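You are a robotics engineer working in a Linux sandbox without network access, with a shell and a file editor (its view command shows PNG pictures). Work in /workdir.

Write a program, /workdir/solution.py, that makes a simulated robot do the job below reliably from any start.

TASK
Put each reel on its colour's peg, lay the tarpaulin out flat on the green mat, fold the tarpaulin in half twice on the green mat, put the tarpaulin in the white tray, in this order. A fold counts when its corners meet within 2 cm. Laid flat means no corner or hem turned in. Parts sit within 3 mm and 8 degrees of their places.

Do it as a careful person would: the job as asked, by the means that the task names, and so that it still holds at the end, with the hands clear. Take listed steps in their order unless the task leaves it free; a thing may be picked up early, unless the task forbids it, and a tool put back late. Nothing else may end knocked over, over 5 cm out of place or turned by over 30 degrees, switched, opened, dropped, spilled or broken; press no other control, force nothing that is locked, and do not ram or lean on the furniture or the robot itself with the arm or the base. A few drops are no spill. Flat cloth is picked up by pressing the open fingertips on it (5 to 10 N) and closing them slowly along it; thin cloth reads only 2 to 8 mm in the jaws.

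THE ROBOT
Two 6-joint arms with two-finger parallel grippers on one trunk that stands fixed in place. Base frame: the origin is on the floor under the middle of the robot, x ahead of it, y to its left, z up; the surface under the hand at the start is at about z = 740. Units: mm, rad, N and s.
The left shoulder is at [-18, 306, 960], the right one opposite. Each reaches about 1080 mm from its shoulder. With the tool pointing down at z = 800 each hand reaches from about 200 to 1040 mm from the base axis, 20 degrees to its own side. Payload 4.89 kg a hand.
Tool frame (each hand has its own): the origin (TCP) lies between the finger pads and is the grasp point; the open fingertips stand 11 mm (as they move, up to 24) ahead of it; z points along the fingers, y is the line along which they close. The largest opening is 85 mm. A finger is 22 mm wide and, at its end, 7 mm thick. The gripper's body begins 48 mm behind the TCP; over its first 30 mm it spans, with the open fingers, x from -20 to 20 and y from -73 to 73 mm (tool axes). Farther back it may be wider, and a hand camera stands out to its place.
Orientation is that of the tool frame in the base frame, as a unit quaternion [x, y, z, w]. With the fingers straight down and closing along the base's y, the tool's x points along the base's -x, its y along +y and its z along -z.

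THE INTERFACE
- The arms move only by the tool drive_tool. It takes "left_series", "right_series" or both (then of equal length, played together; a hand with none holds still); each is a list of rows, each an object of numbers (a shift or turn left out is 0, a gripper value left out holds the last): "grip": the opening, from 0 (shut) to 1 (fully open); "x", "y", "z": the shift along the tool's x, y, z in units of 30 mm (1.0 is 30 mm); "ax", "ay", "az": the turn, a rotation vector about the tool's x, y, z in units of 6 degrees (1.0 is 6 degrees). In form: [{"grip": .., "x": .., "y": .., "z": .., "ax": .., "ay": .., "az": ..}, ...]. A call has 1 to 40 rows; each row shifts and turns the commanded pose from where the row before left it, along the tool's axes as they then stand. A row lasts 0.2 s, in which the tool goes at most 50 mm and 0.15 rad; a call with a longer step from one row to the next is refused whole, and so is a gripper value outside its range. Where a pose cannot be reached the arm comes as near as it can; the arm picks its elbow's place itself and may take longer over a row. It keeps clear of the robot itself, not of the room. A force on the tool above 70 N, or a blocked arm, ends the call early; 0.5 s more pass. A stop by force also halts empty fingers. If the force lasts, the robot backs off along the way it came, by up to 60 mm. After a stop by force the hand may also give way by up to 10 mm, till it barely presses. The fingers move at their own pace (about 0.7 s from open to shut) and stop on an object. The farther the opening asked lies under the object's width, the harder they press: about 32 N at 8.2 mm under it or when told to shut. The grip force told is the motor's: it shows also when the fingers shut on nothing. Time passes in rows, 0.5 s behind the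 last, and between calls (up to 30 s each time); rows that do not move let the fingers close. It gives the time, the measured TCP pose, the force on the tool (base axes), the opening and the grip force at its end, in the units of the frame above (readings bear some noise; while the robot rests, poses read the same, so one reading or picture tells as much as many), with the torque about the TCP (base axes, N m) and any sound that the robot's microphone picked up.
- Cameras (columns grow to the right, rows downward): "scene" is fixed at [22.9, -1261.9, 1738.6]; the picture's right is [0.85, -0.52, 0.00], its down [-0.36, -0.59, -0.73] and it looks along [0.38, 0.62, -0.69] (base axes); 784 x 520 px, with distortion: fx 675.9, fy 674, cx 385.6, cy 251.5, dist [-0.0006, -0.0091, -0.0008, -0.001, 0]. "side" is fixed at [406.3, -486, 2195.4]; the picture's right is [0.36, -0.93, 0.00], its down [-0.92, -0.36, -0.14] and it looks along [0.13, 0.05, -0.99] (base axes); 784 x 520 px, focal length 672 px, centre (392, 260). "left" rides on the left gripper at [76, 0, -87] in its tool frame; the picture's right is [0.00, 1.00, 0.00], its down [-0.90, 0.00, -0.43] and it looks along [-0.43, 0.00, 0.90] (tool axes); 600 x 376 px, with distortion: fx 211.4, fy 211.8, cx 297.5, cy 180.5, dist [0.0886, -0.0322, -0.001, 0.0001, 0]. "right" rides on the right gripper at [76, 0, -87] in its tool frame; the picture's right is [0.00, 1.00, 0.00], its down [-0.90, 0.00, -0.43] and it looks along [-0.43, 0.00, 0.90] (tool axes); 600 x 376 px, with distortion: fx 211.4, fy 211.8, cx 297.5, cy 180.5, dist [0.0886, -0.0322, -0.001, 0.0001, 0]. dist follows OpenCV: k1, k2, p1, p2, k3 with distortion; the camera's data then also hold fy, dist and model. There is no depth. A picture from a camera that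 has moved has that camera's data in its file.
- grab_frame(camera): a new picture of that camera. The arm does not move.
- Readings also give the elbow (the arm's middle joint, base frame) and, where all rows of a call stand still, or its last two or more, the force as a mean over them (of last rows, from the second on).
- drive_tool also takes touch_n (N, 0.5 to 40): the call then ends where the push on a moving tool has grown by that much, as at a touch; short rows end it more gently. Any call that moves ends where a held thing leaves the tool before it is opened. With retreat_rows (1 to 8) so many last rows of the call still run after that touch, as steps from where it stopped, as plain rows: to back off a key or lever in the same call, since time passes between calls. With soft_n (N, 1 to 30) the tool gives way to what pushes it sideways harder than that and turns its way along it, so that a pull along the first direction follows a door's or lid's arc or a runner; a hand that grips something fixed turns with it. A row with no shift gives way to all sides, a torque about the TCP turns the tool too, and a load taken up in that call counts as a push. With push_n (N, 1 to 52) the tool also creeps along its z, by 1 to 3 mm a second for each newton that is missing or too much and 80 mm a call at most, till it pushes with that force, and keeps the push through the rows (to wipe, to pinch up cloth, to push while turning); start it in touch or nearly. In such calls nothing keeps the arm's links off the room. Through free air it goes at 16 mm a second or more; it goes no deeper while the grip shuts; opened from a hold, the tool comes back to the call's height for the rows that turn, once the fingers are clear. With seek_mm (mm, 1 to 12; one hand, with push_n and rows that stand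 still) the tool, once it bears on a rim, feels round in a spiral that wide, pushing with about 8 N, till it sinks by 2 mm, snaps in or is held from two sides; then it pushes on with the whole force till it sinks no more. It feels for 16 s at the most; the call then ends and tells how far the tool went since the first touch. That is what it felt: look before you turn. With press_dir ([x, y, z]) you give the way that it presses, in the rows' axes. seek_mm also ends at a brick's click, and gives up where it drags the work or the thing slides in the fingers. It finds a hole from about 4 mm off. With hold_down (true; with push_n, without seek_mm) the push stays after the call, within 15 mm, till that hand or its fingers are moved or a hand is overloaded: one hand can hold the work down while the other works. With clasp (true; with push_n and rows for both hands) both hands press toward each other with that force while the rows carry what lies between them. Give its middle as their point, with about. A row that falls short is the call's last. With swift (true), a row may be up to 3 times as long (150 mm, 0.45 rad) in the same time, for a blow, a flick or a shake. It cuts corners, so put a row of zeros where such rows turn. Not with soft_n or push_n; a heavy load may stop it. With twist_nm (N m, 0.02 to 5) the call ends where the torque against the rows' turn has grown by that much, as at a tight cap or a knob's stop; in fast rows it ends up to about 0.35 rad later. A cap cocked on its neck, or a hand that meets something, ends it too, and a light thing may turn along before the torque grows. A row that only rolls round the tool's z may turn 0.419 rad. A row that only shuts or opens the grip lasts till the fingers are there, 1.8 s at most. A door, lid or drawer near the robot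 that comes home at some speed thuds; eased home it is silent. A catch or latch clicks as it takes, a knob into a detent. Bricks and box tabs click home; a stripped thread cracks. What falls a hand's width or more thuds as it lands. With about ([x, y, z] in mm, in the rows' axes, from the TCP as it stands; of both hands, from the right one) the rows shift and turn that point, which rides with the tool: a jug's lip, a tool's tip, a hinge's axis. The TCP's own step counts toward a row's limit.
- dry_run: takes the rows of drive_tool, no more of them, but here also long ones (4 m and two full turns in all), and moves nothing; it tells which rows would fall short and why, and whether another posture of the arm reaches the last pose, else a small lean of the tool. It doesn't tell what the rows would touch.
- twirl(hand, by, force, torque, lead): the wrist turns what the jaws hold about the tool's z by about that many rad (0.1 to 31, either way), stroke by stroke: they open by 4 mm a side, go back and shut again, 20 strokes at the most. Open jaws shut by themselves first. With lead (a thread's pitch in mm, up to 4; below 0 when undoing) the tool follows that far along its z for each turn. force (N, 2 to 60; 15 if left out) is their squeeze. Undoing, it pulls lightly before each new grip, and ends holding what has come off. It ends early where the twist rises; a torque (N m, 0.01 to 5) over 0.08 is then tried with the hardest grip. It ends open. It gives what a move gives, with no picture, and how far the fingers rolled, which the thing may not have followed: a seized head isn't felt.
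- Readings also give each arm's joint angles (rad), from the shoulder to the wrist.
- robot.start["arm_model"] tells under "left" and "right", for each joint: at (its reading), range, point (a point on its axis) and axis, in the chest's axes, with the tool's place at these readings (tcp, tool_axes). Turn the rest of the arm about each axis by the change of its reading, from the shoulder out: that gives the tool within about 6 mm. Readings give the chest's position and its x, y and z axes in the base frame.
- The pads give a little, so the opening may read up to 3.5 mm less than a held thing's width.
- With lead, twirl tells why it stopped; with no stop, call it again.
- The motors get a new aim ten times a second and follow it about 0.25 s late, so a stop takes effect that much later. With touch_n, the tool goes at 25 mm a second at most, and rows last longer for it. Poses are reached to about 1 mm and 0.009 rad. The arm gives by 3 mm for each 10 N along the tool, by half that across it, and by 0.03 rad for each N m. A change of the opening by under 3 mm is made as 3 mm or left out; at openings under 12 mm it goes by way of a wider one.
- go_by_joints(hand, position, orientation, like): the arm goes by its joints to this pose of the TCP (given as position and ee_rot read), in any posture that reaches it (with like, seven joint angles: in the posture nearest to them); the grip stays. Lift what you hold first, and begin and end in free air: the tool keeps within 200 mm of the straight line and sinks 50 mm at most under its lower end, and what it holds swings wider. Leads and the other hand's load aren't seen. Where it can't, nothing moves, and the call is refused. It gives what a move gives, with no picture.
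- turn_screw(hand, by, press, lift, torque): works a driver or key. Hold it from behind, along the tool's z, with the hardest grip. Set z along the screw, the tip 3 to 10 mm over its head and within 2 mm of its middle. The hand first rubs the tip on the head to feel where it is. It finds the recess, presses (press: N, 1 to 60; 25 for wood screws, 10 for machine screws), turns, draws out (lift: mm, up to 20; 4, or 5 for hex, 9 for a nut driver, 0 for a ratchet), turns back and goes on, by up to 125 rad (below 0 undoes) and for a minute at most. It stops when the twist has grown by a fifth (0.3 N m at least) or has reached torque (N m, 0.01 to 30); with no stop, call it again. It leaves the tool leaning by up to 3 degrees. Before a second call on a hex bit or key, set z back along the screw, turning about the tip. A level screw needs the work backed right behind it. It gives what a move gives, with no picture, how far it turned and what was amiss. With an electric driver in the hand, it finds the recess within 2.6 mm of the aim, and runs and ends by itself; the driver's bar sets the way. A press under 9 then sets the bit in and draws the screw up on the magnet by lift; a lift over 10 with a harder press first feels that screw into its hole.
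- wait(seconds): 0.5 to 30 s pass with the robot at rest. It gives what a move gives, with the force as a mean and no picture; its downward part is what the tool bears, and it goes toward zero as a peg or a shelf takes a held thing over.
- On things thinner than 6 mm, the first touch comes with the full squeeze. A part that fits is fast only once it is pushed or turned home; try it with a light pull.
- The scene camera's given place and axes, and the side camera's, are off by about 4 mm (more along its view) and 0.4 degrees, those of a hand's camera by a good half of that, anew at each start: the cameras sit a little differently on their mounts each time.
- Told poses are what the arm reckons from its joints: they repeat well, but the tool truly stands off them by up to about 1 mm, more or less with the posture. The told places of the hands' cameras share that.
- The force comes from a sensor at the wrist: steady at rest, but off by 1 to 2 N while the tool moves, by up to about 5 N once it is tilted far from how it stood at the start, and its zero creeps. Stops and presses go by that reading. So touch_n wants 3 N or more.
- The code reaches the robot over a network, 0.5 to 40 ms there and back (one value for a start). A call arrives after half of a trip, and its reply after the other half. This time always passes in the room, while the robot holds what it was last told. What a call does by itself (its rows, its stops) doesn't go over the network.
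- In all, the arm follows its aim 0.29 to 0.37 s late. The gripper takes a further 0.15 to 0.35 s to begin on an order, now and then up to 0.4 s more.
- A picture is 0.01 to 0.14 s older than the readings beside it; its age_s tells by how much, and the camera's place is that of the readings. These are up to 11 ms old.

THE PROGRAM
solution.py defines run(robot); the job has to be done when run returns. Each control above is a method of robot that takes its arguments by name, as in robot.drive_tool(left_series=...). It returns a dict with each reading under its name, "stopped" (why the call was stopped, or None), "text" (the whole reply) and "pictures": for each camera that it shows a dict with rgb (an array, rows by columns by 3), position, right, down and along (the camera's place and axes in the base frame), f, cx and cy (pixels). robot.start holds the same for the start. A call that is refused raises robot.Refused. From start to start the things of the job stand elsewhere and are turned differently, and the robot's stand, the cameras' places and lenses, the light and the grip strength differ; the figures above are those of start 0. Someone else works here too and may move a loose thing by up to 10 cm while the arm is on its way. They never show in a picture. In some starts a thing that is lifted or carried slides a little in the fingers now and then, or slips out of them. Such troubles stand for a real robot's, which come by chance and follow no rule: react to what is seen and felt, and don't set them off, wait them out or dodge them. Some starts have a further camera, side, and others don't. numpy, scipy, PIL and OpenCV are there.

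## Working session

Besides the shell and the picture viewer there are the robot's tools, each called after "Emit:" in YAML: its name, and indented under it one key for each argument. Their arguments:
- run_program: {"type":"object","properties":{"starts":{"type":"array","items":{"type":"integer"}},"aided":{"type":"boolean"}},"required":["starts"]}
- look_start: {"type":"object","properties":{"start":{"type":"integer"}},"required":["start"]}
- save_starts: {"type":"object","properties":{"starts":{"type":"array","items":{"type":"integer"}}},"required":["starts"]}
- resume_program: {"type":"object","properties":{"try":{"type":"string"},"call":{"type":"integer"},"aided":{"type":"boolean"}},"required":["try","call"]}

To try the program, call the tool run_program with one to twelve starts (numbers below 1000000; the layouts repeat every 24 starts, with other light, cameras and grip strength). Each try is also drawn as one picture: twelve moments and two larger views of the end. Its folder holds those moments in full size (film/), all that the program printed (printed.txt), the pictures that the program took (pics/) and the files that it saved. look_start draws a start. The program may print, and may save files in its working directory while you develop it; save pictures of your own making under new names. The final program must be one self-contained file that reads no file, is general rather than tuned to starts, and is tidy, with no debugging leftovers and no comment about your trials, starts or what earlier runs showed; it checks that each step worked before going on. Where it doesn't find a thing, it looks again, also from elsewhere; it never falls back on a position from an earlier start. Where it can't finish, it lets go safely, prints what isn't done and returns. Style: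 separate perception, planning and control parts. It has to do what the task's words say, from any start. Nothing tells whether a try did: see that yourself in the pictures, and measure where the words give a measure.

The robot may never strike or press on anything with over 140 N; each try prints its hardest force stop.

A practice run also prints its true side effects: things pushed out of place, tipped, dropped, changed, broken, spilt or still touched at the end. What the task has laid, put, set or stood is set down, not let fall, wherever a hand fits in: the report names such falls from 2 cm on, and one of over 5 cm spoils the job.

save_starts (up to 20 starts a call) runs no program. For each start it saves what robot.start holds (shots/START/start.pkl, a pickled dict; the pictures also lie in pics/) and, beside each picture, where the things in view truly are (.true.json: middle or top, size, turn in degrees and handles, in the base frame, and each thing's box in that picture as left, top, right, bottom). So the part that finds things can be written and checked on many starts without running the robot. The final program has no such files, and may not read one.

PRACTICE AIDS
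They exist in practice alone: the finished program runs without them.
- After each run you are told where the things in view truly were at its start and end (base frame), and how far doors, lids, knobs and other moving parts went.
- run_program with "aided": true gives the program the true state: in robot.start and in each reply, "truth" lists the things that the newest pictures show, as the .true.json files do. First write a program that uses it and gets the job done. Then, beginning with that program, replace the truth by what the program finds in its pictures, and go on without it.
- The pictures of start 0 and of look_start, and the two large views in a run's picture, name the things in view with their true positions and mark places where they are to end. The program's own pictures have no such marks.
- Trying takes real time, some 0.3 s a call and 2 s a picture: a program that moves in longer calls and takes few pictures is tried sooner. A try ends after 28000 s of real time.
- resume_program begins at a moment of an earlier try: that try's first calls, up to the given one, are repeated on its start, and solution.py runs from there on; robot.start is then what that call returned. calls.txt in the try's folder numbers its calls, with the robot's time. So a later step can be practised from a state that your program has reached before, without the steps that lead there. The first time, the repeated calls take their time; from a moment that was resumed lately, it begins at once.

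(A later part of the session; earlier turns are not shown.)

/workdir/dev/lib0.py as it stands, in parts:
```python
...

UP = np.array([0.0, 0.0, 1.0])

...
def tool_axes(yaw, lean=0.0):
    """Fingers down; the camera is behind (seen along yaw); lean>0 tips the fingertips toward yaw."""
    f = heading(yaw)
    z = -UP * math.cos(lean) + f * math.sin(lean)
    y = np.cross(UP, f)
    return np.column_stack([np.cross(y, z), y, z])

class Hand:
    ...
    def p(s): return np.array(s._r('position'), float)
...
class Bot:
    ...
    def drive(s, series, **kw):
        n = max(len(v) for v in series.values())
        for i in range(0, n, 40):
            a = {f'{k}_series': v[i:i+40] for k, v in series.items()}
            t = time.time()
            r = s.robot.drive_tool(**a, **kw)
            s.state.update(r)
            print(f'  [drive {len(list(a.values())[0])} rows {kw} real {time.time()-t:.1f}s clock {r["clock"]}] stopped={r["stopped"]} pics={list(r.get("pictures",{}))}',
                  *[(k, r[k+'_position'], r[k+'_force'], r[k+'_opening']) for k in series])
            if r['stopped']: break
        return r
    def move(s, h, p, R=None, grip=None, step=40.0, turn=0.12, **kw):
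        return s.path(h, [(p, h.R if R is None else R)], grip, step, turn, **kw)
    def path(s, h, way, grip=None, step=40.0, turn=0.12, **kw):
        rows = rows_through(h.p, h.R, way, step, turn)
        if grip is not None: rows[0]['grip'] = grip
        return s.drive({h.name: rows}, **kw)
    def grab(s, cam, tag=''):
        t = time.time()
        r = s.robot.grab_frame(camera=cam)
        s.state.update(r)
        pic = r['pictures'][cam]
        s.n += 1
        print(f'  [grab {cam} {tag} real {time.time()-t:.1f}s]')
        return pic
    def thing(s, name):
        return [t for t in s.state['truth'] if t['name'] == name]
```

Emit:
run_program:
  starts: [4]
  aided: true

```text
start 4: the program ran to its end; ended at 16 s after 17 calls; force stops 0; side effects: none; picture: runs/003_start4/film.png
truly, at the start (base frame, mm): red strap reel middle [800.0, 205.0, 755.0], turned 14.0 degrees; yellow strap reel middle [726.0, 212.0, 755.0], turned -153.0 degrees; green strap reel middle [841.0, 105.0, 755.0], turned 78.0 degrees; black strap reel middle [631.0, 281.0, 755.0], turned 128.0 degrees; tarpaulin middle [714.0, 602.0, 741.0], its own corners [[901.0, 741.0, 738.0], [541.0, 741.0, 739.0], [532.0, 471.0, 744.0], [893.0, 472.0, 743.0]], 100% lying open; green mat top [710.0, 290.0, 742.0], turned -90.0 degrees; white tray top [753.0, -45.0, 745.0], turned -90.0 degrees; white tray middle [715.0, -45.0, 758.0], turned -90.0 degrees; spare servo middle [632.0, -205.0, 750.0], turned -82.0 degrees; bearing packet middle [740.0, -205.0, 749.0], turned -96.0 degrees; spares box left front ear middle [625.0, -287.0, 741.0], turned to -0.0 degrees (shut 90.0, open 0.0); spares box left side middle [714.0, -287.0, 741.0], turned to -0.0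 degrees (shut 90.0, open 0.0); spares box left back ear middle [802.0, -287.0, 741.0], turned to 0.0 degrees (shut 90.0, open 0.0); spares box front wall middle [625.0, -400.0, 741.0], turned to -0.0 degrees (shut 90.0, open 0.0); spares box wall top middle [595.0, -400.0, 741.0], turned to -0.0 degrees (shut 90.0, open 0.0); spares box inner wall middle [566.0, -400.0, 741.0], turned to -0.0 degrees (shut 90.0, open 0.0)
truly, at the end (base frame, mm): red strap reel middle [800.0, 205.0, 755.0], turned 14.0 degrees; yellow strap reel middle [723.0, 285.0, 757.0], turned -179.0 degrees; green strap reel middle [841.0, 105.0, 755.0], turned 78.0 degrees; black strap reel middle [631.0, 281.0, 755.0], turned 128.0 degrees; tarpaulin middle [714.0, 602.0, 741.0], its own corners [[901.0, 741.0, 738.0], [541.0, 741.0, 739.0], [532.0, 471.0, 744.0], [893.0, 472.0, 743.0]], 100% lying open; green mat top [710.0, 290.0, 742.0], turned -90.0 degrees; white tray top [753.0, -45.0, 745.0], turned -90.0 degrees; spares box inner wall middle [566.0, -400.0, 741.0], turned to -0.0 degrees (shut 90.0, open 0.0); spares box wall top middle [595.0, -400.0, 741.0], turned to -0.0 degrees (shut 90.0, open 0.0); spares box front wall middle [625.0, -400.0, 741.0], turned to -0.0 degrees (shut 90.0, open 0.0); spares box left front ear middle [625.0, -287.0, 741.0], turned to -0.0 degrees (shut 90.0, open 0.0); spares box right front ear middle [625.0, -513.0, 741.0], turned to -0.0 degrees (shut 90.0, open 0.0); spares box middle [714.0, -400.0, 741.0], turned -90.0 degrees; spare servo middle [632.0, -205.0, 750.0], turned -82.0 degrees; spares box left side middle [714.0, -287.0, 741.0], turned to -0.0 degrees (shut 90.0, open 0.0); spares box right side middle [714.0, -513.0, 741.0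], turned to -0.0 degrees (shut 90.0, open 0.0)
truly, parts that move: spares box left front ear turns from 90 (shut) to 0 (open) degrees: -0 at the start, -0 to -0 on the way, -0 at the end; spares box left side turns from 90 (shut) to 0 (open) degrees: -0 at the start, -0 to -0 on the way, -0 at the end; spares box left back ear turns from 90 (shut) to 0 (open) degrees: 0 at the start, 0 to 0 on the way, 0 at the end; spares box front wall turns from 90 (shut) to 0 (open) degrees: -0 at the start, -0 to -0 on the way, -0 at the end; spares box wall top turns from 90 (shut) to 0 (open) degrees: -0 at the start, -0 to -0 on the way, -0 at the end; spares box inner wall turns from 90 (shut) to 0 (open) degrees: -0 at the start, -0 to -0 on the way, -0 at the end; spares box right front ear turns from 90 (shut) to 0 (open) degrees: -0 at the start, -0 to -0 on the way, -0 at the end; spares box right side turns from 90 (shut) to 0 (open) degrees: -0 at the start, -0 to -0 on the way, -0 at the end
39.0, 774.0]}, {'name': 'green strap reel', 'centre': [841.0, 105.0, 755.0], 'size': [29.0, 29.0, 26.0], 'yaw': 78.0, 'tilt': 0, 'foot_top_z': [742.0, 768.0]}, {'name': 'black strap reel', 'centre': [631.0, 281.0, 755.0], 'size': [29.0, 29.0, 26.0], 'yaw': 128.0, 'tilt': 0, 'foot_top_z': [742.0, 768.0]}, {'name': 'tarpaulin', 'centre': [714.0, 602.0, 741.0], 'corners': [[541.0, 741.0, 739.0], [532.0, 471.0, 744.0], [893.0, 472.0, 743.0], [901.0, 741.0, 738.0]], 'top_z': 745.0, 'own_corners': [[901.0, 741.0, 738.0], [541.0, 741.0, 739.0], [532.0, 471.0, 744.0], [893.0, 472.0, 743.0]], 'lies_open': 1.0}, {'name': 'green mat', 'top': [710.0, 290.0, 742.0], 'size': [410.0, 330.0], 'yaw': -90.0}, {'name': 'white tray', 'top': [753.0, -45.0, 745.0], 'size': [198.0, 242.0], 'yaw': -90.0},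 {'name': 'spares box inner wall', 'centre': [566.0, -400.0, 741.0], 'handles': [[547.0, -400.0, 741.0]], 'moves': 'turns', 'axis': [0.0, 1.0, 0.0], 'pivot': [593.0, -400.0, 741.0], 'now': -0.0, 'shut_open': [90.0, 0.0]}, {'name': 'spares box wall top', 'centre': [595.0, -400.0, 741.0], 'moves': 'turns', 'axis': [0.0, 1.0, 0.0], 'pivot': [598.0, -400.0, 741.0], 'now': -0.0, 'shut_open': [90.0, 0.0]}, {'name': 'spares box front wall', 'centre': [625.0, -400.0, 741.0], 'moves': 'turns', 'axis': [0.0, 1.0, 0.0], 'pivot': [652.0, -400.0, 741.0], 'now': -0.0, 'shut_open': [90.0, 0.0]}, {'name': 'spares box left front ear', 'centre': [625.0, -287.0, 741.0], 'handles': [[602.0, -298.0, 741.0]], 'moves': 'turns', 'axis': [0.0, 1.0, 0.0], 'pivot': [654.0, -286.0, 741.0], 'now': -0.0, 'shut_open': [90.0, 0.0]}, {'name': 'spares box right front ear', 'centre': [625.0, -513.0, 741.0], 'handles': [[602.0, -508.0, 741.0]], 'moves': 'turns', 'axis': [0.0, 1.0, 0.0], 'pivot': [654.0, -513.0, 741.0], 'now': -0.0, 'shut_open': [90.0, 0.0]}, {'name': 'spares box', 'centre': [714.0, -400.0, 741.0], 'size': [172.0, 124.0, 2.0], 'yaw': -90.0, 'tilt': 0, 'foot_top_z': [740.0, 742.0]}, {'name': 'spare servo', 'centre': [632.0, -205.0, 750.0], 'size': [54.0, 41.0, 20.0], 'yaw': -82.0, 'tilt': 0, 'foot_top_z': [740.0, 760.0]}, {'name': 'spares box left side', 'centre': [714.0, -287.0, 741.0], 'moves': 'turns', 'axis': [1.0, 0.0, 0.0], 'pivot': [714.0, -314.0, 741.0], 'now': -0.0, 'shut_open': [90.0, 0.0]}, {'name': 'spares box right side', 'centre': [714.0, -513.0, 741.0], 'moves': 'turns', 'axis': [-1.0, 0.0, 0.0], 'pivot': [714.0, -486.0, 741.0], 'now': -0.0, 'shut_open': [90.0, 0.0]}], 'pictures': {}}
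```

```bash
cd /workdir; ls runs/003_start4 runs/003_start4/*/; cut -c1-260 runs/003_start4/printed.txt | grep -v truth; cat runs/003_start4/calls.txt | cut -c1-150; grep -o "{'stopped.\{0,900\}" runs/003_start4/printed.txt | tail -1
```

```text
runs/003_start4:
calls.txt
film
film.png
pics
printed.txt
solution.py

runs/003_start4/film/:
00_0s.png
01_0s.png
02_6s.png
03_6s.png
04_6s.png
05_13s.png
06_13s.png
07_16s.png
08_16s.png
09_16s.png
10_16s.png
11_16s.png

runs/003_start4/pics/:
000_left.json
000_left.png
000_right.json
000_right.png
000_scene.json
000_scene.png
000_side.json
000_side.png
004_left.json
004_left.png
006_left.json
006_left.png
008_left.json
008_left.png
010_left.json
010_left.png
013_left.json
013_left.png
015_left.json
015_left.png
017_left.json
017_left.png
018_scene.json
018_scene.png
[{'name': 'red strap reel', 'centre': [800.0, 205.0, 755.0], 'size': [29.0, 29.0, 26.0], 'yaw': 14.0, 'tilt': 0, 'foot_top_z': [742.0, 768.0]}, {'name': 'yellow strap reel', 'centre': [726.0, 212.0, 755.0], 'size': [29.0, 29.0, 26.0], 'yaw': -153.0, 'tilt': 0,
  [drive 9 rows {} real 3.9s clock 2.5] stopped=None pics=[] ('right', [499.8, -399.9, 1000.1], [0.2, 0.4, -0.2], 85.1)
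clock: 2.5
left_position: [452.7, 475.9, 1064.4]
left_ee_rot: [0.0, 1.0, -0.001, 0.0]
left_force: [0.1, 0.5, -0.6]
left_torque: [-0.07, 0.01, 0.01]
left_opening: 85.1
left_grasp_force: 0.0
left_joint angles: [-0.487, -0.271, 0.0, 2.004, 1.731, 1.569, -0.487]
left_elbow: [-36.9, 361.0, 1370.1]
right_position: [499.8, -399.9, 1000.1]
right_ee_rot: [0.0, 1.0, 0.002, 0.001]
right_force: [0.2, 0.4, -0.2]
right_torque: [-0.04, 0.04, 0.01]
right_opening: 85.1
right_grasp_force: 0.0
right_joint angles: [-0.265, -0.112, 0.0, 2.047, 1.937, 1.566, -0.265]
right_elbow: [15.9, -401.0, 1382.0]
right joints allow a turn about the tool's z of: [3.316, -2.793]
chest position: [0.2, 0.1, 960.0]
chest axes: [[1.0, -0.0001, 0.0], [0.0001, 1.0, 0.0], [0.0, 0.0, 1.0]] ['stopped', 'text', 'clock', 'left_position', 'left_ee_rot', 'left_force', 'left_torque', 'left_opening', 'left_grasp_force', 'left_joint angles', 'left_elbow', 'right_position', 'right_ee_
  [drive 15 rows {} real 5.6s clock 6.1] stopped=None pics=[] ('left', [590.6, -44.8, 859.2], [0.1, 0.6, -0.2], 85.1)
  [grab left  real 2.0s]
  [drive 2 rows {} real 1.2s clock 7.2] stopped=None pics=[] ('left', [590.4, -44.8, 810.0], [-0.3, 0.8, 0.0], 85.1)
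  [grab left  real 1.1s]
  [drive 4 rows {} real 1.8s clock 8.6] stopped=None pics=[] ('left', [629.3, -45.4, 829.7], [-1.1, 0.7, -0.4], 85.1)
  [grab left  real 1.1s]
  [drive 9 rows {} real 2.8s clock 11.0] stopped=None pics=[] ('left', [590.4, -44.7, 810.2], [-0.3, -0.1, 0.1], 85.1)
  [grab left  real 1.3s]
  [drive 9 rows {} real 4.1s clock 13.5] stopped=None pics=[] ('left', [724.9, 212.6, 810.1], [-0.3, -0.4, -0.2], 85.1)
  [grab left  real 1.6s]
  [drive 2 rows {} real 1.5s clock 14.5] stopped=None pics=[] ('left', [727.4, 210.1, 766.1], [0.0, -5.8, 13.4], 83.2)
  [grab left  real 1.0s]
  [drive 6 rows {} real 3.6s clock 16.4] stopped=None pics=[] ('left', [725.1, 295.2, 952.3], [-0.9, -0.1, 0.0], 85.1)
  [grab scene  real 1.5s]
{'stopped': None, 'text': 'left hand would fall short: row 1 (row 1: joint 3 at its end (1 is at the shoulder); short by 222.0 mm and 0.0 rad; no clear posture reaches the last pose from here)', 'left hand would fall short': 'row 1 (row 1: joint 3 at its end (
1 2.5 s drive_tool
2 6.1 s drive_tool
3 6.1 s grab_frame
4 7.2 s drive_tool
5 7.2 s grab_frame
6 8.6 s drive_tool
7 8.6 s grab_frame
8 11.0 s drive_tool
9 11.1 s grab_frame
10 13.5 s drive_tool
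11 13.5 s grab_frame
12 14.5 s drive_tool
13 14.5 s grab_frame
14 16.4 s drive_tool
15 16.4 s grab_frame
16 16.4 s grab_frame
17 16.4 s dry_run
{'stopped': None, 'text': 'left hand would fall short: row 1 (row 1: joint 3 at its end (1 is at the shoulder); short by 222.0 mm and 0.0 rad; no clear posture reaches the last pose from here)', 'left hand would fall short': 'row 1 (row 1: joint 3 at its end (1 is at the shoulder); short by 222.0 mm and 0.0 rad; no clear posture reaches the last pose from here)', 'truth': [{'name': 'red strap reel', 'centre': [800.0, 205.0, 755.0], 'size': [29.0, 29.0, 26.0], 'yaw': 14.0, 'tilt': 0, 'foot_top_z': [742.0, 768.0]}, {'name': 'yellow strap reel', 'centre': [723.0, 285.0, 757.0], 'size': [29.0, 29.0, 26.0], 'yaw': -179.0, 'tilt': 90, 'foot_top_z': [739.0, 774.0]}, {'name': 'green strap reel', 'centre': [841.0, 105.0, 755.0], 'size': [29.0, 29.0, 26.0], 'yaw': 78.0, 'tilt': 0, 'foot_top_z': [742.0, 768.0]}, {'name': 'black strap reel', 'centre': [631.0, 281.0, 755.0], 'size': [29.0, 29.0, 26.0], 'yaw':
```

```bash
cd /workdir; cat > dev/mo.py <<'E'
import sys,cv2,numpy as np,glob,os
# usage: mo.py out cols scale files...
out,cols,sc=sys.argv[1],int(sys.argv[2]),float(sys.argv[3])
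ims=[]
for f in sys.argv[4:]:
    im=cv2.imread(f); im=cv2.resize(im,None,fx=sc,fy=sc,interpolation=cv2.INTER_AREA if sc<1 else cv2.INTER_CUBIC)
    cv2.putText(im,os.path.basename(f)[:-4],(4,16),0,0.55,(0,255,255),1); ims.append(im)
H=max(i.shape[0] for i in ims);W=max(i.shape[1] for i in ims)
rows=-(-len(ims)//cols)
o=np.zeros((H*rows,W*cols,3),np.uint8)
for k,i in enumerate(ims): o[k//cols*H:k//cols*H+i.shape[0],k%cols*W:k%cols*W+i.shape[1]]=i
cv2.imwrite(out,o,[1,92] if out.endswith('jpg') else [])
E
cd runs/003_start4/pics; python3 ../../../dev/mo.py ../../../dev/o.jpg 2 1.4 004_left.png 006_left.png 008_left.png 010_left.png 013_left.png 015_left.png
```

```text
(no output)
```

View /workdir/dev/o.jpg

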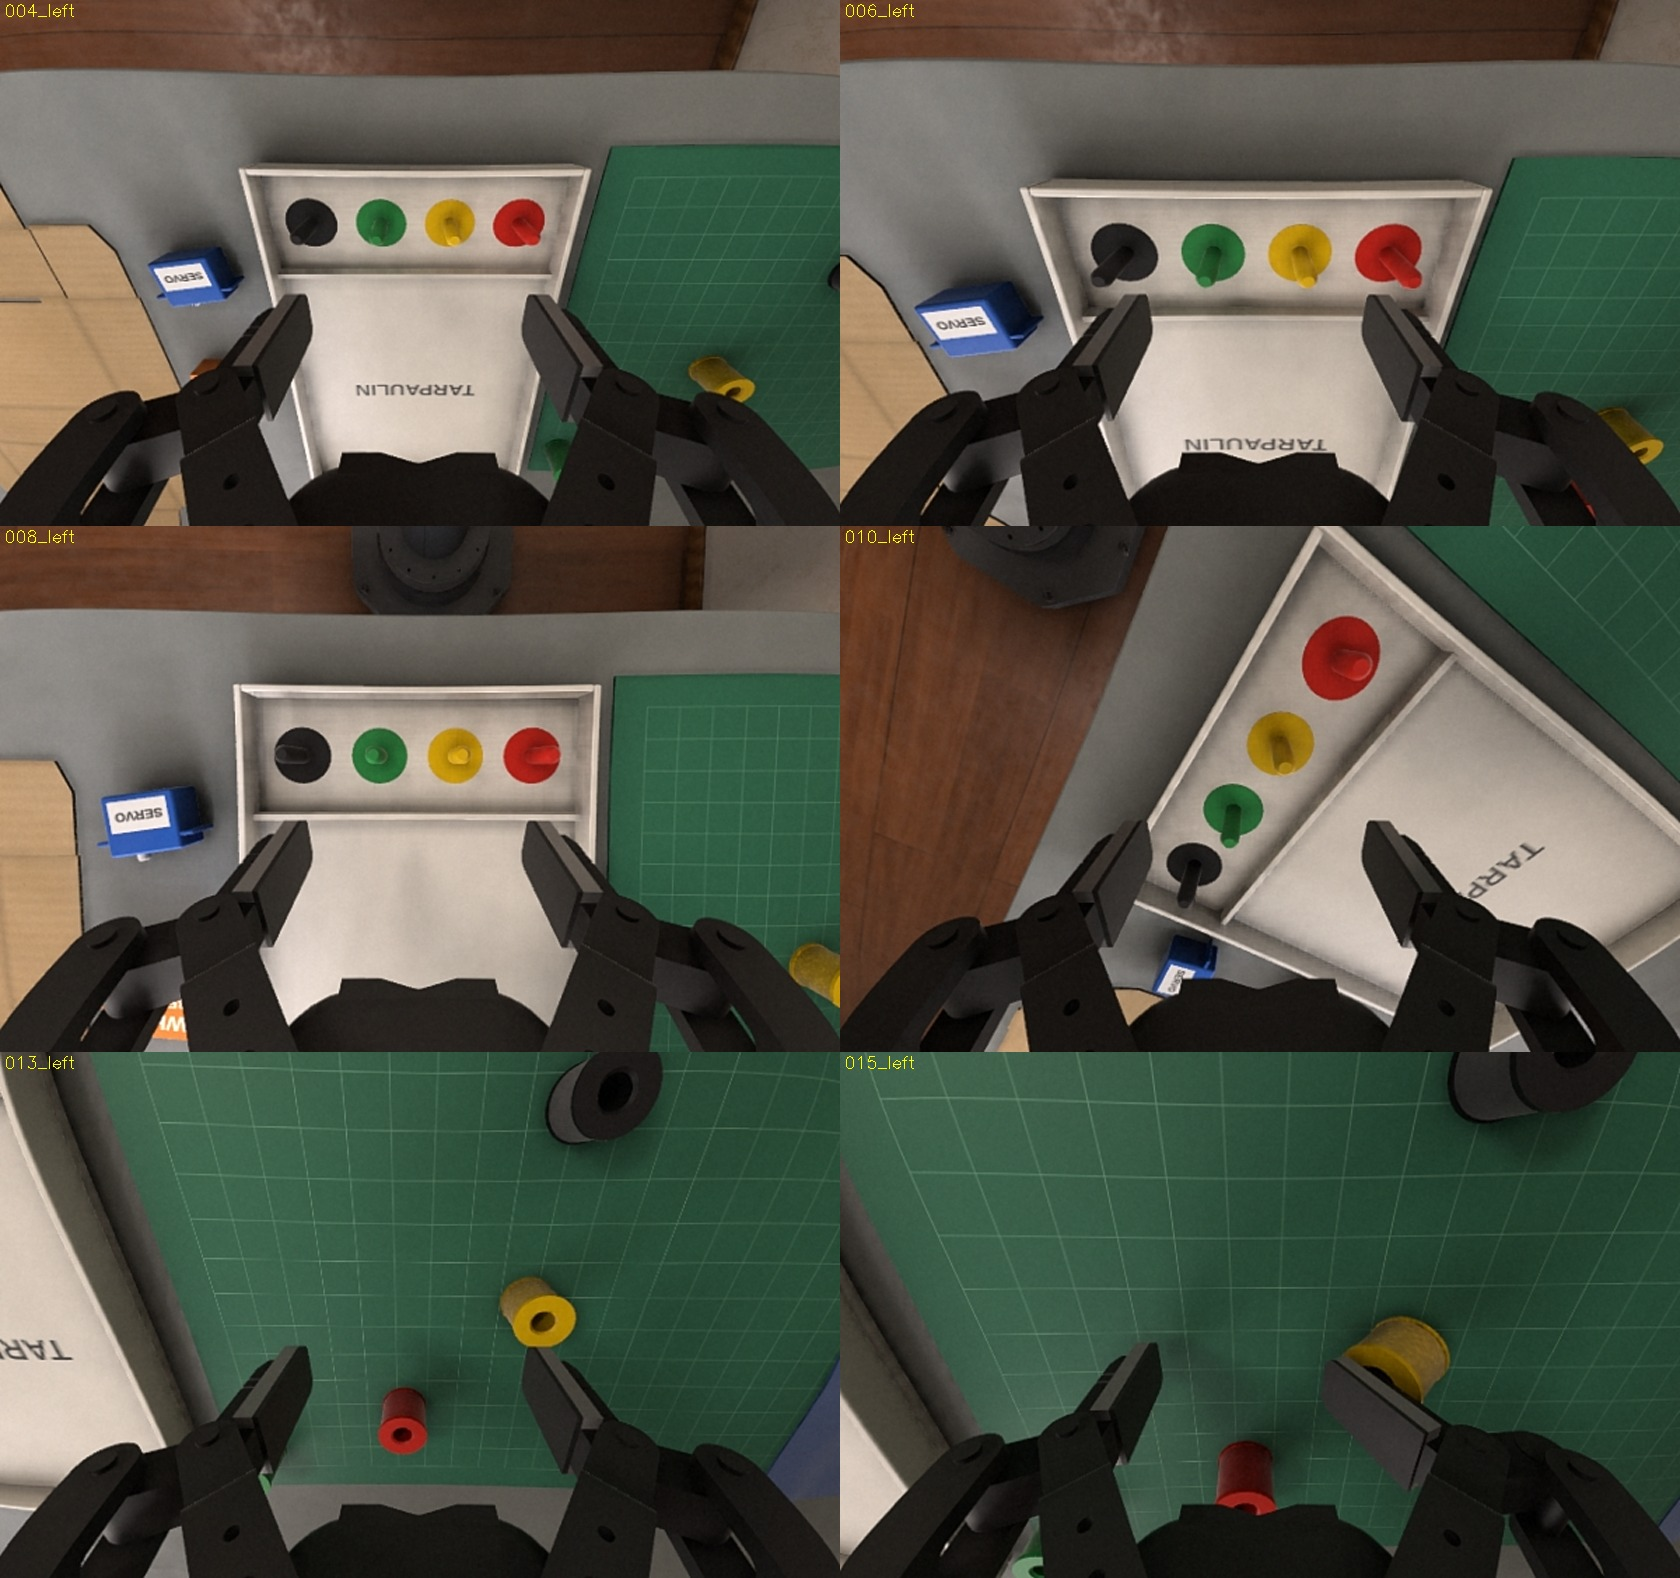

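```bash
cd /workdir; cat > dev/cam0.py <<'E'
import json, numpy as np, cv2
class View:
    def __init__(s, pic):
        s.rgb = np.asarray(pic['rgb'])
        s.c = np.array(pic['position'], float)
        s.A = np.array([pic['right'], pic['down'], pic['along']], float)
        s.fx = pic['f']; s.fy = pic.get('fy', pic['f']); s.cx = pic['cx']; s.cy = pic['cy']
        d = pic.get('dist'); s.dist = np.zeros(5) if d is None else np.array(d, float)
    def project(s, P):
        P = np.asarray(P, float)
        q = (P - s.c) @ s.A.T
        z = np.maximum(q[..., 2], 1e-6)
        x, y = q[..., 0] / z, q[..., 1] / z
        k1, k2, p1, p2, k3 = s.dist
        r2 = x*x + y*y
        g = 1 + r2*(k1 + r2*(k2 + r2*k3))
        xd = x*g + 2*p1*x*y + p2*(r2 + 2*x*x)
        yd = y*g + p1*(r2 + 2*y*y) + 2*p2*x*y
        uv = np.stack([s.fx*xd + s.cx, s.fy*yd + s.cy], -1)
        uv[(q[..., 2] < 1) | (r2 > 2.6)] = -1000
        return uv
    def rays(s, uv):
        uv = np.asarray(uv, float).reshape(-1, 1, 2)
        K = np.array([[s.fx, 0, s.cx], [0, s.fy, s.cy], [0, 0, 1]])
        n = cv2.undistortPointsIter(uv, K, s.dist, None, None, (cv2.TERM_CRITERIA_COUNT, 30, 0)).reshape(-1, 2)
        return np.c_[n, np.ones(len(n))] @ s.A
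    def on_plane(s, uv, z):
        d = s.rays(uv)
        return s.c + d * ((z - s.c[2]) / d[:, 2])[:, None]
    def ortho(s, c, half, z, res):
        "x up, y left"
        hx, hy = half
        xs = c[0] + hx - np.arange(int(2*hx/res))*res; ys = c[1] + hy - np.arange(int(2*hy/res))*res
        X, Y = np.meshgrid(xs, ys, indexing='ij')
        uv = s.project(np.stack([X, Y, np.full_like(X, z)], -1)).astype(np.float32)
        return cv2.remap(s.rgb, uv[..., 0], uv[..., 1], cv2.INTER_CUBIC)
def load(f):
    f=f.replace('.png','')
    d = json.load(open(f + '.json')); d['rgb'] = cv2.imread(f + '.png')[:, :, ::-1].copy()
    return View(d)
E
cat > dev/t1.py <<'E'
import sys; sys.path.insert(0,'dev')
from cam0 import *
rows=[]
for z in [744,770,776]:
    ims=[]
    for n in ['004','006','008','010']:
        v=load(f'runs/003_start4/pics/{n}_left')
        o=v.ortho((592,-45),(45,110),z,0.25)
        for k in range(4):
            cv2.drawMarker(o,(int((110-(k-1.5)*45)*4),45*4),(0,255,255),0,12,1)
        ims.append(o)
    rows.append(np.vstack(ims))
cv2.imwrite('dev/o.jpg',cv2.resize(np.hstack(rows),None,fx=.7,fy=.7)[:,:,::-1])
E
python3 dev/t1.py
```

```text
(no output)
```

View /workdir/dev/o.jpg

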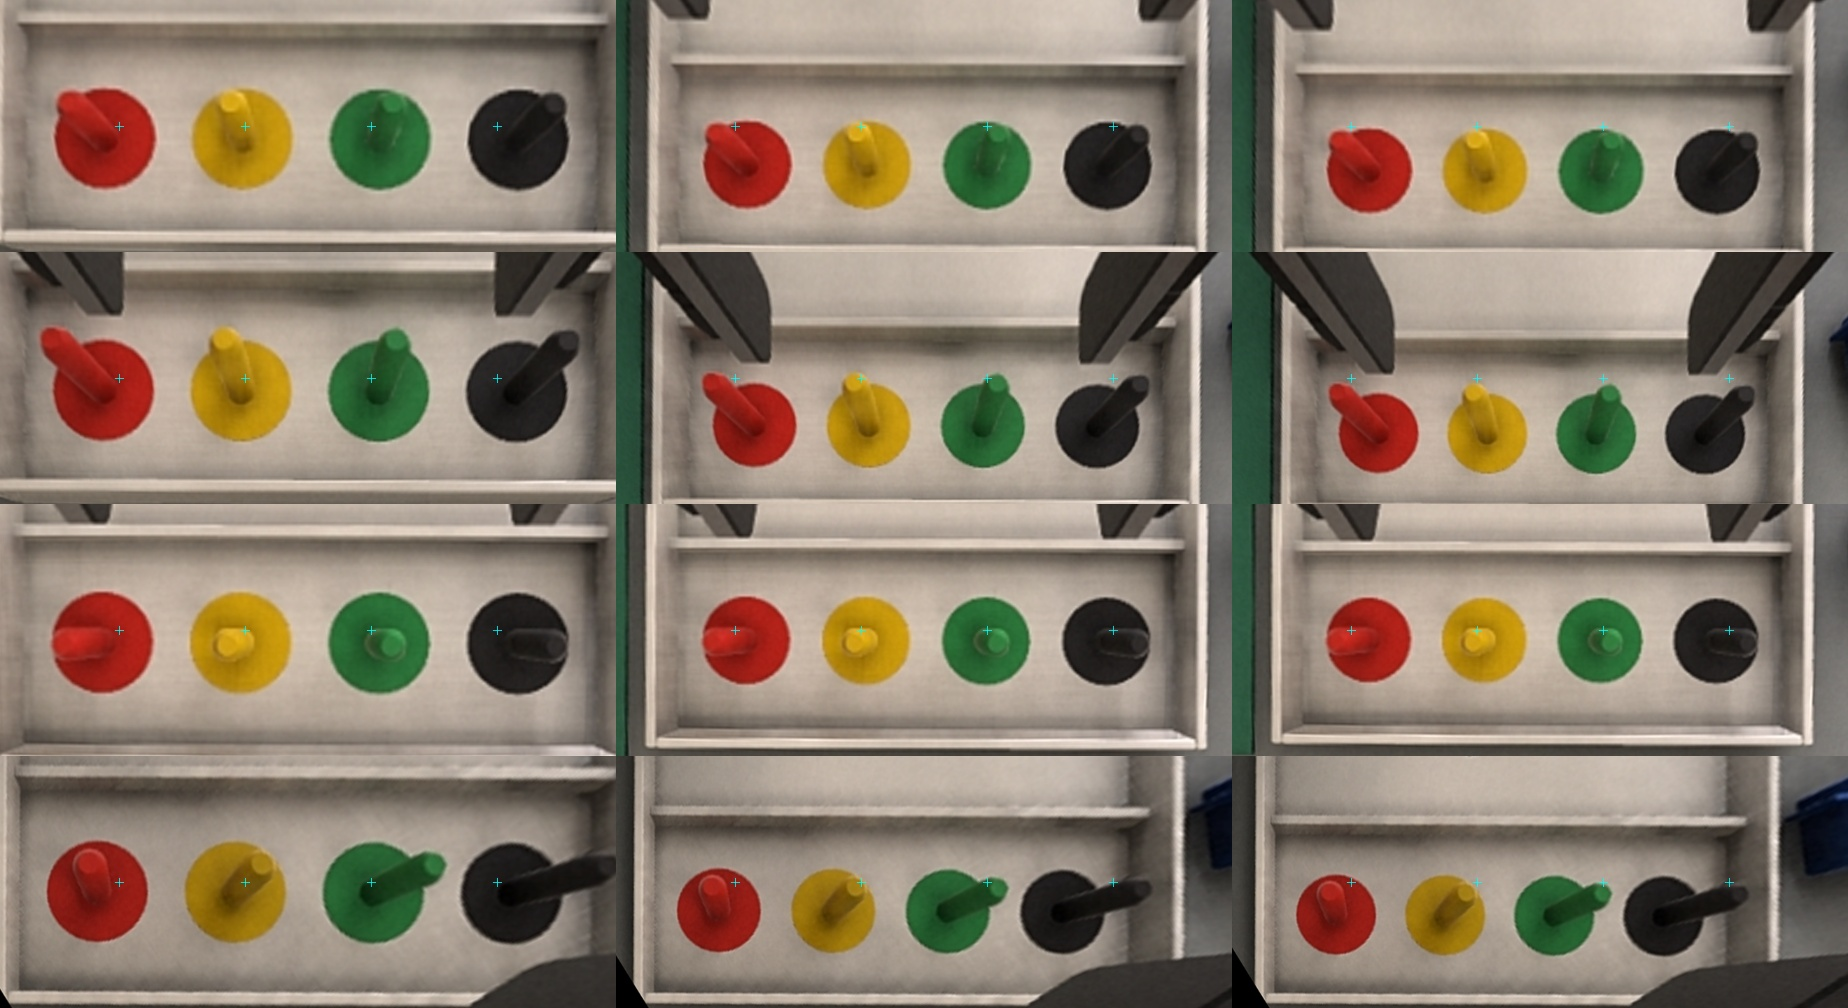

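```bash
cd /workdir; cat > dev/t2.py <<'E'
import sys; sys.path.insert(0,'dev')
from cam0 import *
from scipy.optimize import least_squares
from scipy.spatial.transform import Rotation as Rot
from scipy.ndimage import gaussian_filter1d
def rim(v,c,z,r0,r1):
    a=np.arange(72)*np.pi/36; r=np.arange(r0,r1,0.2)
    P=np.stack([c[0]+np.outer(np.cos(a),r),c[1]+np.outer(np.sin(a),r),np.full((72,len(r)),z)],-1)
    uv=v.project(P).astype(np.float32)
    g=cv2.remap(v.rgb.astype(np.float32),uv[...,0],uv[...,1],cv2.INTER_CUBIC).min(2)
    d=gaussian_filter1d(g,3,axis=1,order=1)
    k=d.argmax(1)
    return P[np.arange(72),k,:2],uv[np.arange(72),k]
obs=[];V=[]
for n in ['004','006','008','010']:
    v=load(f'runs/003_start4/pics/{n}_left');V.append(v)
    for k in range(4):
        c=np.array([588,-45+(k-1.5)*49.5])
        for it in range(2):
            P,uv=rim(v,c,745,12,24)
            s=least_squares(lambda x:np.linalg.norm(P-x[:2],axis=1)-x[2],[*c,18],loss='cauchy',f_scale=.2)
            c=s.x[:2]
        ok=abs(s.fun)<.5
        print(n,k,s.x.round(2),ok.sum(),s.fun[ok].std().round(2))
        obs.append((len(V)-1,k,uv[ok]))
def res(x,zfree):
    out=[]
    for i,k,uv in obs:
        v=V[i]; c0,A0=v.c,v.A
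        v.c=c0+x[:3]@A0; v.A=Rot.from_rotvec(x[3:6]/200).as_matrix()@A0
        P=v.on_plane(uv,x[14])[:,:2]; v.c,v.A=c0,A0
        out.append(np.linalg.norm(P-x[6+2*k:8+2*k],axis=1)-x[15])
    return np.concatenate(out+[x[:3]/20,x[3:6]/10,[(x[14]-745)*(0.01 if zfree else 10)]])
for zf in (1,0):
    x0=np.r_[np.zeros(6),np.array([[588,-45+(k-1.5)*49.5] for k in range(4)]).ravel(),745,18]
    s=least_squares(res,x0,args=(zf,)); print(s.x.round(2),s.fun.std())
E
python3 dev/t2.py
```

```text
004 0 [ 586.75 -119.62   17.82] 65 0.12
004 1 [586.96 -70.58  17.81] 72 0.11
004 2 [587.14 -21.59  17.77] 69 0.12
004 3 [587.3   27.22  17.8 ] 65 0.13
006 0 [ 586.68 -118.93   17.83] 65 0.1
006 1 [586.88 -70.02  17.82] 64 0.09
006 2 [587.02 -21.16  17.82] 65 0.1
006 3 [587.24  27.65  17.81] 65 0.08
008 0 [ 587.25 -119.51   17.98] 72 0.11
008 1 [587.41 -70.19  17.92] 72 0.11
008 2 [587.55 -20.91  17.85] 72 0.11
008 3 [587.73  28.19  17.92] 71 0.11
010 0 [ 587.67 -116.72   17.88] 65 0.12
010 1 [587.95 -67.64  17.83] 65 0.12
010 2 [588.2  -18.66  17.83] 70 0.12
010 3 [588.48  30.27  17.81] 72 0.07
[-2.1000e-01  2.1600e+00  1.3800e+00 -4.0000e-02 -4.3000e-01 -3.0900e+00
  5.8824e+02 -1.1882e+02  5.8921e+02 -6.9860e+01  5.9016e+02 -2.0800e+01
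  5.9114e+02  2.8320e+01  7.4422e+02  1.7880e+01] 0.15112680047346447
[-3.1000e-01  2.4100e+00  2.5000e-01 -1.0000e-02 -6.2000e-01 -2.6300e+00
  5.8847e+02 -1.1896e+02  5.8932e+02 -6.9870e+01  5.9015e+02 -2.0670e+01
  5.9100e+02  2.8590e+01  7.4491e+02  1.7930e+01] 0.17145140507308756
```

```bash
cd /workdir; cat > dev/e2.py <<'E'
def run(robot):
    b = Bot(robot)
    L, Rr = b.left, b.right
    tray = [t for t in b.thing('white tray') if 'centre' in t][0]
    T = np.array(tray['centre'])
    b.move(Rr, [500, -450, 1000], tool_axes(0))
    yaw = -math.pi/2
    Rg = tool_axes(yaw)
    for k, col in enumerate(['black', 'green', 'yellow', 'red']):
        b.grab('scene')
        for it in range(3):
            c = np.array(b.thing(col + ' strap reel')[0]['centre'])
            b.move(L, [c[0], c[1], 830], Rg, grip=0.6)
            b.grab('left')
            c2 = np.array(b.thing(col + ' strap reel')[0]['centre'])
            if np.linalg.norm(c - c2) < 2: break
        b.move(L, [c[0], c[1], 774], Rg)
        b.drive({'left': [dict(grip=0.25)]})
        print('grasp', L.opening, b.state['left_grasp_force'])
        b.move(L, [c[0], c[1], 830], Rg)
        peg = T[:2] + [-125, (k - 1.5) * 49.2]
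        b.move(L, [*peg, 830], Rg)
        b.grab('left')
        print(b.thing(col + ' strap reel'))
        b.move(L, [*peg, 818], Rg)
        b.grab('left')
        r = b.move(L, [*peg, 772], Rg, touch_n=5)
        b.grab('left')
        print(b.thing(col + ' strap reel'))
        if L.p[2] > 785:
            r = b.drive({'left': [dict()] * 3}, push_n=5, seek_mm=4)
            print(r['text'][:400])
            print(b.thing(col + ' strap reel'))
        b.drive({'left': [dict(grip=0.45)]})
        b.move(L, [*L.p[:2], 850], Rg)
    b.grab('left')
    b.move(L, [600, 300, 1000], tool_axes(0), grip=1)
    b.grab('scene')
E
cat dev/lib0.py dev/e2.py > solution.py
```

```text
(no output)
```

Emit:
run_program:
  starts: [4]
  aided: true

```text
start 4: the program ran to its end; ended at 65 s after 60 calls; force stops 0; side effects: none; picture: runs/004_start4/film.png
truly, at the start (base frame, mm): red strap reel middle [800.0, 205.0, 755.0], turned 14.0 degrees; yellow strap reel middle [726.0, 212.0, 755.0], turned -153.0 degrees; green strap reel middle [841.0, 105.0, 755.0], turned 78.0 degrees; black strap reel middle [631.0, 281.0, 755.0], turned 128.0 degrees; tarpaulin middle [714.0, 602.0, 741.0], its own corners [[901.0, 741.0, 738.0], [541.0, 741.0, 739.0], [532.0, 471.0, 744.0], [893.0, 472.0, 743.0]], 100% lying open; green mat top [710.0, 290.0, 742.0], turned -90.0 degrees; white tray top [753.0, -45.0, 745.0], turned -90.0 degrees; white tray middle [715.0, -45.0, 758.0], turned -90.0 degrees; spare servo middle [632.0, -205.0, 750.0], turned -82.0 degrees; bearing packet middle [740.0, -205.0, 749.0], turned -96.0 degrees; spares box left front ear middle [625.0, -287.0, 741.0], turned to -0.0 degrees (shut 90.0, open 0.0); spares box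 left side middle [714.0, -287.0, 741.0], turned to -0.0 degrees (shut 90.0, open 0.0); spares box left back ear middle [802.0, -287.0, 741.0], turned to 0.0 degrees (shut 90.0, open 0.0); spares box front wall middle [625.0, -400.0, 741.0], turned to -0.0 degrees (shut 90.0, open 0.0); spares box wall top middle [595.0, -400.0, 741.0], turned to -0.0 degrees (shut 90.0, open 0.0); spares box inner wall middle [566.0, -400.0, 741.0], turned to -0.0 degrees (shut 90.0, open 0.0)
truly, at the end (base frame, mm): red strap reel middle [590.0, 29.0, 758.0], turned 14.0 degrees; yellow strap reel middle [590.0, -21.0, 758.0], turned -153.0 degrees; green strap reel middle [590.0, -69.0, 758.0], turned 78.0 degrees; black strap reel middle [590.0, -119.0, 758.0], turned 128.0 degrees; tarpaulin middle [714.0, 602.0, 741.0], its own corners [[901.0, 741.0, 738.0], [541.0, 741.0, 739.0], [532.0, 471.0, 744.0], [893.0, 472.0, 743.0]], 100% lying open; green mat top [710.0, 290.0, 742.0], turned -90.0 degrees; white tray top [753.0, -45.0, 745.0], turned -90.0 degrees; spares box inner wall middle [566.0, -400.0, 741.0], turned to -0.0 degrees (shut 90.0, open 0.0); spares box wall top middle [595.0, -400.0, 741.0], turned to -0.0 degrees (shut 90.0, open 0.0); spares box front wall middle [625.0, -400.0, 741.0], turned to -0.0 degrees (shut 90.0, open 0.0); spares box right front ear middle [625.0, -513.0, 741.0], turned to -0.0 degrees (shut 90.0, open 0.0); spares box left front ear middle [625.0, -287.0, 741.0], turned to -0.0 degrees (shut 90.0, open 0.0); printed battery cover middle [680.0, -590.0, 749.0], turned -85.0 degrees; spares box middle [714.0, -400.0, 741.0], turned -90.0 degrees; spares box right side middle [714.0, -513.0, 741.0], turned to -0.0 degrees (shut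 90.0, open 0.0); spares box left side middle [714.0, -287.0, 741.0], turned to -0.0 degrees (shut 90.0, open 0.0)
truly, parts that move: spares box left front ear turns from 90 (shut) to 0 (open) degrees: -0 at the start, -0 to -0 on the way, -0 at the end; spares box left side turns from 90 (shut) to 0 (open) degrees: -0 at the start, -0 to -0 on the way, -0 at the end; spares box left back ear turns from 90 (shut) to 0 (open) degrees: 0 at the start, 0 to 0 on the way, 0 at the end; spares box front wall turns from 90 (shut) to 0 (open) degrees: -0 at the start, -0 to -0 on the way, -0 at the end; spares box wall top turns from 90 (shut) to 0 (open) degrees: -0 at the start, -0 to -0 on the way, -0 at the end; spares box inner wall turns from 90 (shut) to 0 (open) degrees: -0 at the start, -0 to -0 on the way, -0 at the end; spares box right front ear turns from 90 (shut) to 0 (open) degrees: -0 at the start, -0 to -0 on the way, -0 at the end; spares box right side turns from 90 (shut) to 0 (open) degrees: -0 at the start, -0 to -0 on the way, -0 at the end
: 5} real 4.5s clock 45.0] stopped=stopped in row 2 (left hand): the force on the tool changed by as much as was asked; the commanded pose now lies on the row's line, as far along as the tool got pics=[] ('left', [590.3, -19.8, 777.4], [-0.4, 0.1, 1.0], 28.7)
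  [grab left  real 1.8s]
[{'name': 'yellow strap reel', 'centre': [590.0, -21.0, 758.0], 'size': [29.0, 29.0, 26.0], 'yaw': -153.0, 'tilt': 0, 'foot_top_z': [745.0, 771.0]}]
  [drive 1 rows {} real 2.8s clock 46.5] stopped=None pics=[] ('left', [590.2, -19.7, 777.4], [-0.4, 0.3, -0.2], 38.9)
  [drive 2 rows {} real 1.8s clock 47.5] stopped=None pics=[] ('left', [590.2, -19.9, 850.4], [-0.5, 0.8, -0.3], 38.9)
  [grab scene  real 1.8s]
  [drive 8 rows {} real 3.3s clock 49.7] stopped=None pics=[] ('left', [800.8, 205.1, 829.4], [0.0, 0.4, -0.3], 50.8)
  [grab left  real 1.3s]
  [drive 2 rows {} real 1.7s clock 50.9] stopped=None pics=[] ('left', [800.0, 204.5, 774.5], [-0.3, -0.2, -0.4], 50.8)
  [drive 1 rows {} real 3.8s clock 52.7] stopped=None pics=[] ('left', [800.1, 204.4, 774.5], [-0.6, -0.1, -0.4], 28.1)
grasp 28.1 28.0
  [drive 2 rows {} real 3.6s clock 53.7] stopped=None pics=[] ('left', [799.4, 205.3, 830.3], [-0.2, 0.4, -1.1], 28.1)
  [drive 7 rows {} real 5.2s clock 55.7] stopped=None pics=[] ('left', [590.5, 28.4, 830.2], [-0.3, 0.2, -0.7], 28.1)
  [grab left  real 1.3s]
[{'name': 'red strap reel', 'centre': [591.0, 29.0, 811.0], 'size': [29.0, 29.0, 26.0], 'yaw': 14.0, 'tilt': 1, 'foot_top_z': [798.0, 824.0]}]
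  [drive 1 rows {} real 1.9s clock 56.6] stopped=None pics=[] ('left', [590.3, 28.4, 818.1], [0.5, 0.7, -0.6], 28.1)
  [grab left  real 1.2s]
  [drive 2 rows {'touch_n': 5} real 7.1s clock 59.2] stopped=stopped in row 2 (left hand): the force on the tool changed by as much as was asked; the commanded pose now lies on the row's line, as far along as the tool got pics=[] ('left', [590.4, 28.9, 777.5], [0.2, 0.3, 0.4], 28.1)
  [grab left  real 2.1s]
[{'name': 'red strap reel', 'centre': [590.0, 29.0, 758.0], 'size': [29.0, 29.0, 26.0], 'yaw': 14.0, 'tilt': 0, 'foot_top_z': [745.0, 771.0]}]
  [drive 1 rows {} real 2.3s clock 60.4] stopped=None pics=[] ('left', [590.4, 28.9, 777.5], [0.2, 0.6, 0.2], 38.3)
  [drive 2 rows {} real 1.1s clock 61.4] stopped=None pics=[] ('left', [589.8, 29.5, 849.5], [0.4, 1.0, -1.3], 38.3)
  [grab left  real 1.3s]
  [drive 14 rows {} real 4.9s clock 64.9] stopped=None pics=[] ('left', [600.2, 300.0, 999.4], [-0.6, 0.2, -0.7], 85.1)
  [grab scene  real 2.4s]
```

```bash
cd /workdir; python3 - <<'E'
s=open('dev/lib0.py').read()
s=s.replace("UP = np.array","_LOG = []\ndef log(*a):\n    with open('log.txt', 'a') as f: print(*a, file=f)\nUP = np.array")
s=s.replace("print(f'  [","log(f'  [").replace('stopped={r["stopped"]} pics={list(r.get("pictures",{}))}','{(r["stopped"] or "")[:60]}')
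s+='''
    def tarp(s, tag=''):
        t = s.thing('tarpaulin')
        if t:
            t = t[0]
            log('TARP', tag, t['centre'], t['own_corners'], 'top', t['top_z'], 'open', t['lies_open'], {k: v for k, v in t.items() if k not in ('name', 'centre', 'corners', 'own_corners', 'top_z', 'lies_open', 'box')})
            return np.array(t['own_corners'])
    def snap(s, tag='', cams=('scene',)):
        for c in cams: s.grab(c, tag)
        return s.tarp(tag)
'''
open('dev/lib0.py','w').write(s)
E
cat > dev/e3.py <<'E'
def run(robot):
    b = Bot(robot)
    L, Rr = b.left, b.right
    Rg = tool_axes(math.pi/2)
    P = np.array([712, 505, 0.])
    b.move(L, P + 790*UP, Rg, grip=0.7)
    b.snap('above', ('left',))
    b.move(L, P + 768*UP, Rg)
    b.move(L, P + 750*UP, Rg, touch_n=4)
    b.snap('touch', ('left',))
    b.drive({'left': [dict()]*2 + [dict(grip=g) for g in np.linspace(0.65, 0, 12)] + [dict()]*2}, push_n=7)
    log(L.opening, b.state['left_grasp_force'])
    b.snap('pinched', ('left', 'scene'))
    b.move(L, L.p + 15*UP)
    b.snap('lift', ('left', 'scene'))
    b.move(L, L.p + [0, -150, 0], step=20)
    b.snap('drag', ('left', 'scene'))
    b.move(L, L.p + [0, -150, 0], step=20)
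    b.snap('drag', ('left', 'scene'))
    b.move(L, L.p, tool_axes(math.pi/2 - 0.6), turn=0.06)
    b.snap('twist', ('left', 'scene'))
    b.move(L, L.p - 12*UP)
    b.drive({'left': [dict(grip=0.7)]})
    b.move(L, L.p + 100*UP)
    b.snap('released', ('left', 'scene'))
E
cat dev/lib0.py dev/e3.py > solution.py
```

```text
(no output)
```

Emit:
resume_program:
  try: "004_start4"
  call: 60
  aided: true

```text
start 4: the program ran to its end; ended at 91 s after 25 calls; force stops 0; side effects: none; picture: runs/005_start4/film.png
truly, at the start (base frame, mm): red strap reel middle [800.0, 205.0, 755.0], turned 14.0 degrees; yellow strap reel middle [726.0, 212.0, 755.0], turned -153.0 degrees; green strap reel middle [841.0, 105.0, 755.0], turned 78.0 degrees; black strap reel middle [631.0, 281.0, 755.0], turned 128.0 degrees; tarpaulin middle [714.0, 602.0, 741.0], its own corners [[901.0, 741.0, 738.0], [541.0, 741.0, 739.0], [532.0, 471.0, 744.0], [893.0, 472.0, 743.0]], 100% lying open; green mat top [710.0, 290.0, 742.0], turned -90.0 degrees; white tray top [753.0, -45.0, 745.0], turned -90.0 degrees; white tray middle [715.0, -45.0, 758.0], turned -90.0 degrees; spare servo middle [632.0, -205.0, 750.0], turned -82.0 degrees; bearing packet middle [740.0, -205.0, 749.0], turned -96.0 degrees; spares box left front ear middle [625.0, -287.0, 741.0], turned to -0.0 degrees (shut 90.0, open 0.0); spares box left side middle [714.0, -287.0, 741.0], turned to -0.0 degrees (shut 90.0, open 0.0); spares box left back ear middle [802.0, -287.0, 741.0], turned to 0.0 degrees (shut 90.0, open 0.0); spares box front wall middle [625.0, -400.0, 741.0], turned to -0.0 degrees (shut 90.0, open 0.0); spares box wall top middle [595.0, -400.0, 741.0],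 turned to -0.0 degrees (shut 90.0, open 0.0); spares box inner wall middle [566.0, -400.0, 741.0], turned to -0.0 degrees (shut 90.0, open 0.0)
truly, at the end (base frame, mm): red strap reel middle [590.0, 29.0, 758.0], turned 14.0 degrees; yellow strap reel middle [590.0, -21.0, 758.0], turned -153.0 degrees; green strap reel middle [590.0, -69.0, 758.0], turned 78.0 degrees; black strap reel middle [590.0, -119.0, 758.0], turned 128.0 degrees; tarpaulin middle [717.0, 297.0, 745.0], its own corners [[871.0, 435.0, 743.0], [607.0, 450.0, 743.0], [554.0, 186.0, 744.0], [868.0, 164.0, 743.0]], 83% lying open; green mat top [710.0, 290.0, 742.0], turned -90.0 degrees; white tray top [753.0, -45.0, 745.0], turned -90.0 degrees; spares box inner wall middle [566.0, -400.0, 741.0], turned to -0.0 degrees (shut 90.0, open 0.0); white tray middle [715.0, -45.0, 758.0], turned -90.0 degrees; spares box wall top middle [595.0, -400.0, 741.0], turned to -0.0 degrees (shut 90.0, open 0.0); spares box front wall middle [625.0, -400.0, 741.0], turned to -0.0 degrees (shut 90.0, open 0.0); spares box right front ear middle [625.0, -513.0, 741.0], turned to -0.0 degrees (shut 90.0, open 0.0); spares box left front ear middle [625.0, -287.0, 741.0], turned to -0.0 degrees (shut 90.0, open 0.0); printed battery cover middle [680.0, -590.0, 749.0], turned -85.0 degrees; spares box middle [714.0, -400.0, 741.0], turned -90.0 degrees; spares box right side middle [714.0, -513.0, 741.0], turned to -0.0 degrees (shut 90.0, open 0.0)
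truly, parts that move: spares box left front ear turns from 90 (shut) to 0 (open) degrees: -0 at the start, -0 to -0 on the way, -0 at the end; spares box left side turns from 90 (shut) to 0 (open) degrees: -0 at the start, -0 to -0 on the way, -0 at the end; spares box left back ear turns from 90 (shut) to 0 (open) degrees: 0 at the start, 0 to 0 on the way, 0 at the end; spares box front wall turns from 90 (shut) to 0 (open) degrees: -0 at the start, -0 to -0 on the way, -0 at the end; spares box wall top turns from 90 (shut) to 0 (open) degrees: -0 at the start, -0 to -0 on the way, -0 at the end; spares box inner wall turns from 90 (shut) to 0 (open) degrees: -0 at the start, -0 to -0 on the way, -0 at the end; spares box right front ear turns from 90 (shut) to 0 (open) degrees: -0 at the start, -0 to -0 on the way, -0 at the end; spares box right side turns from 90 (shut) to 0 (open) degrees: -0 at the start, -0 to -0 on the way, -0 at the end
```

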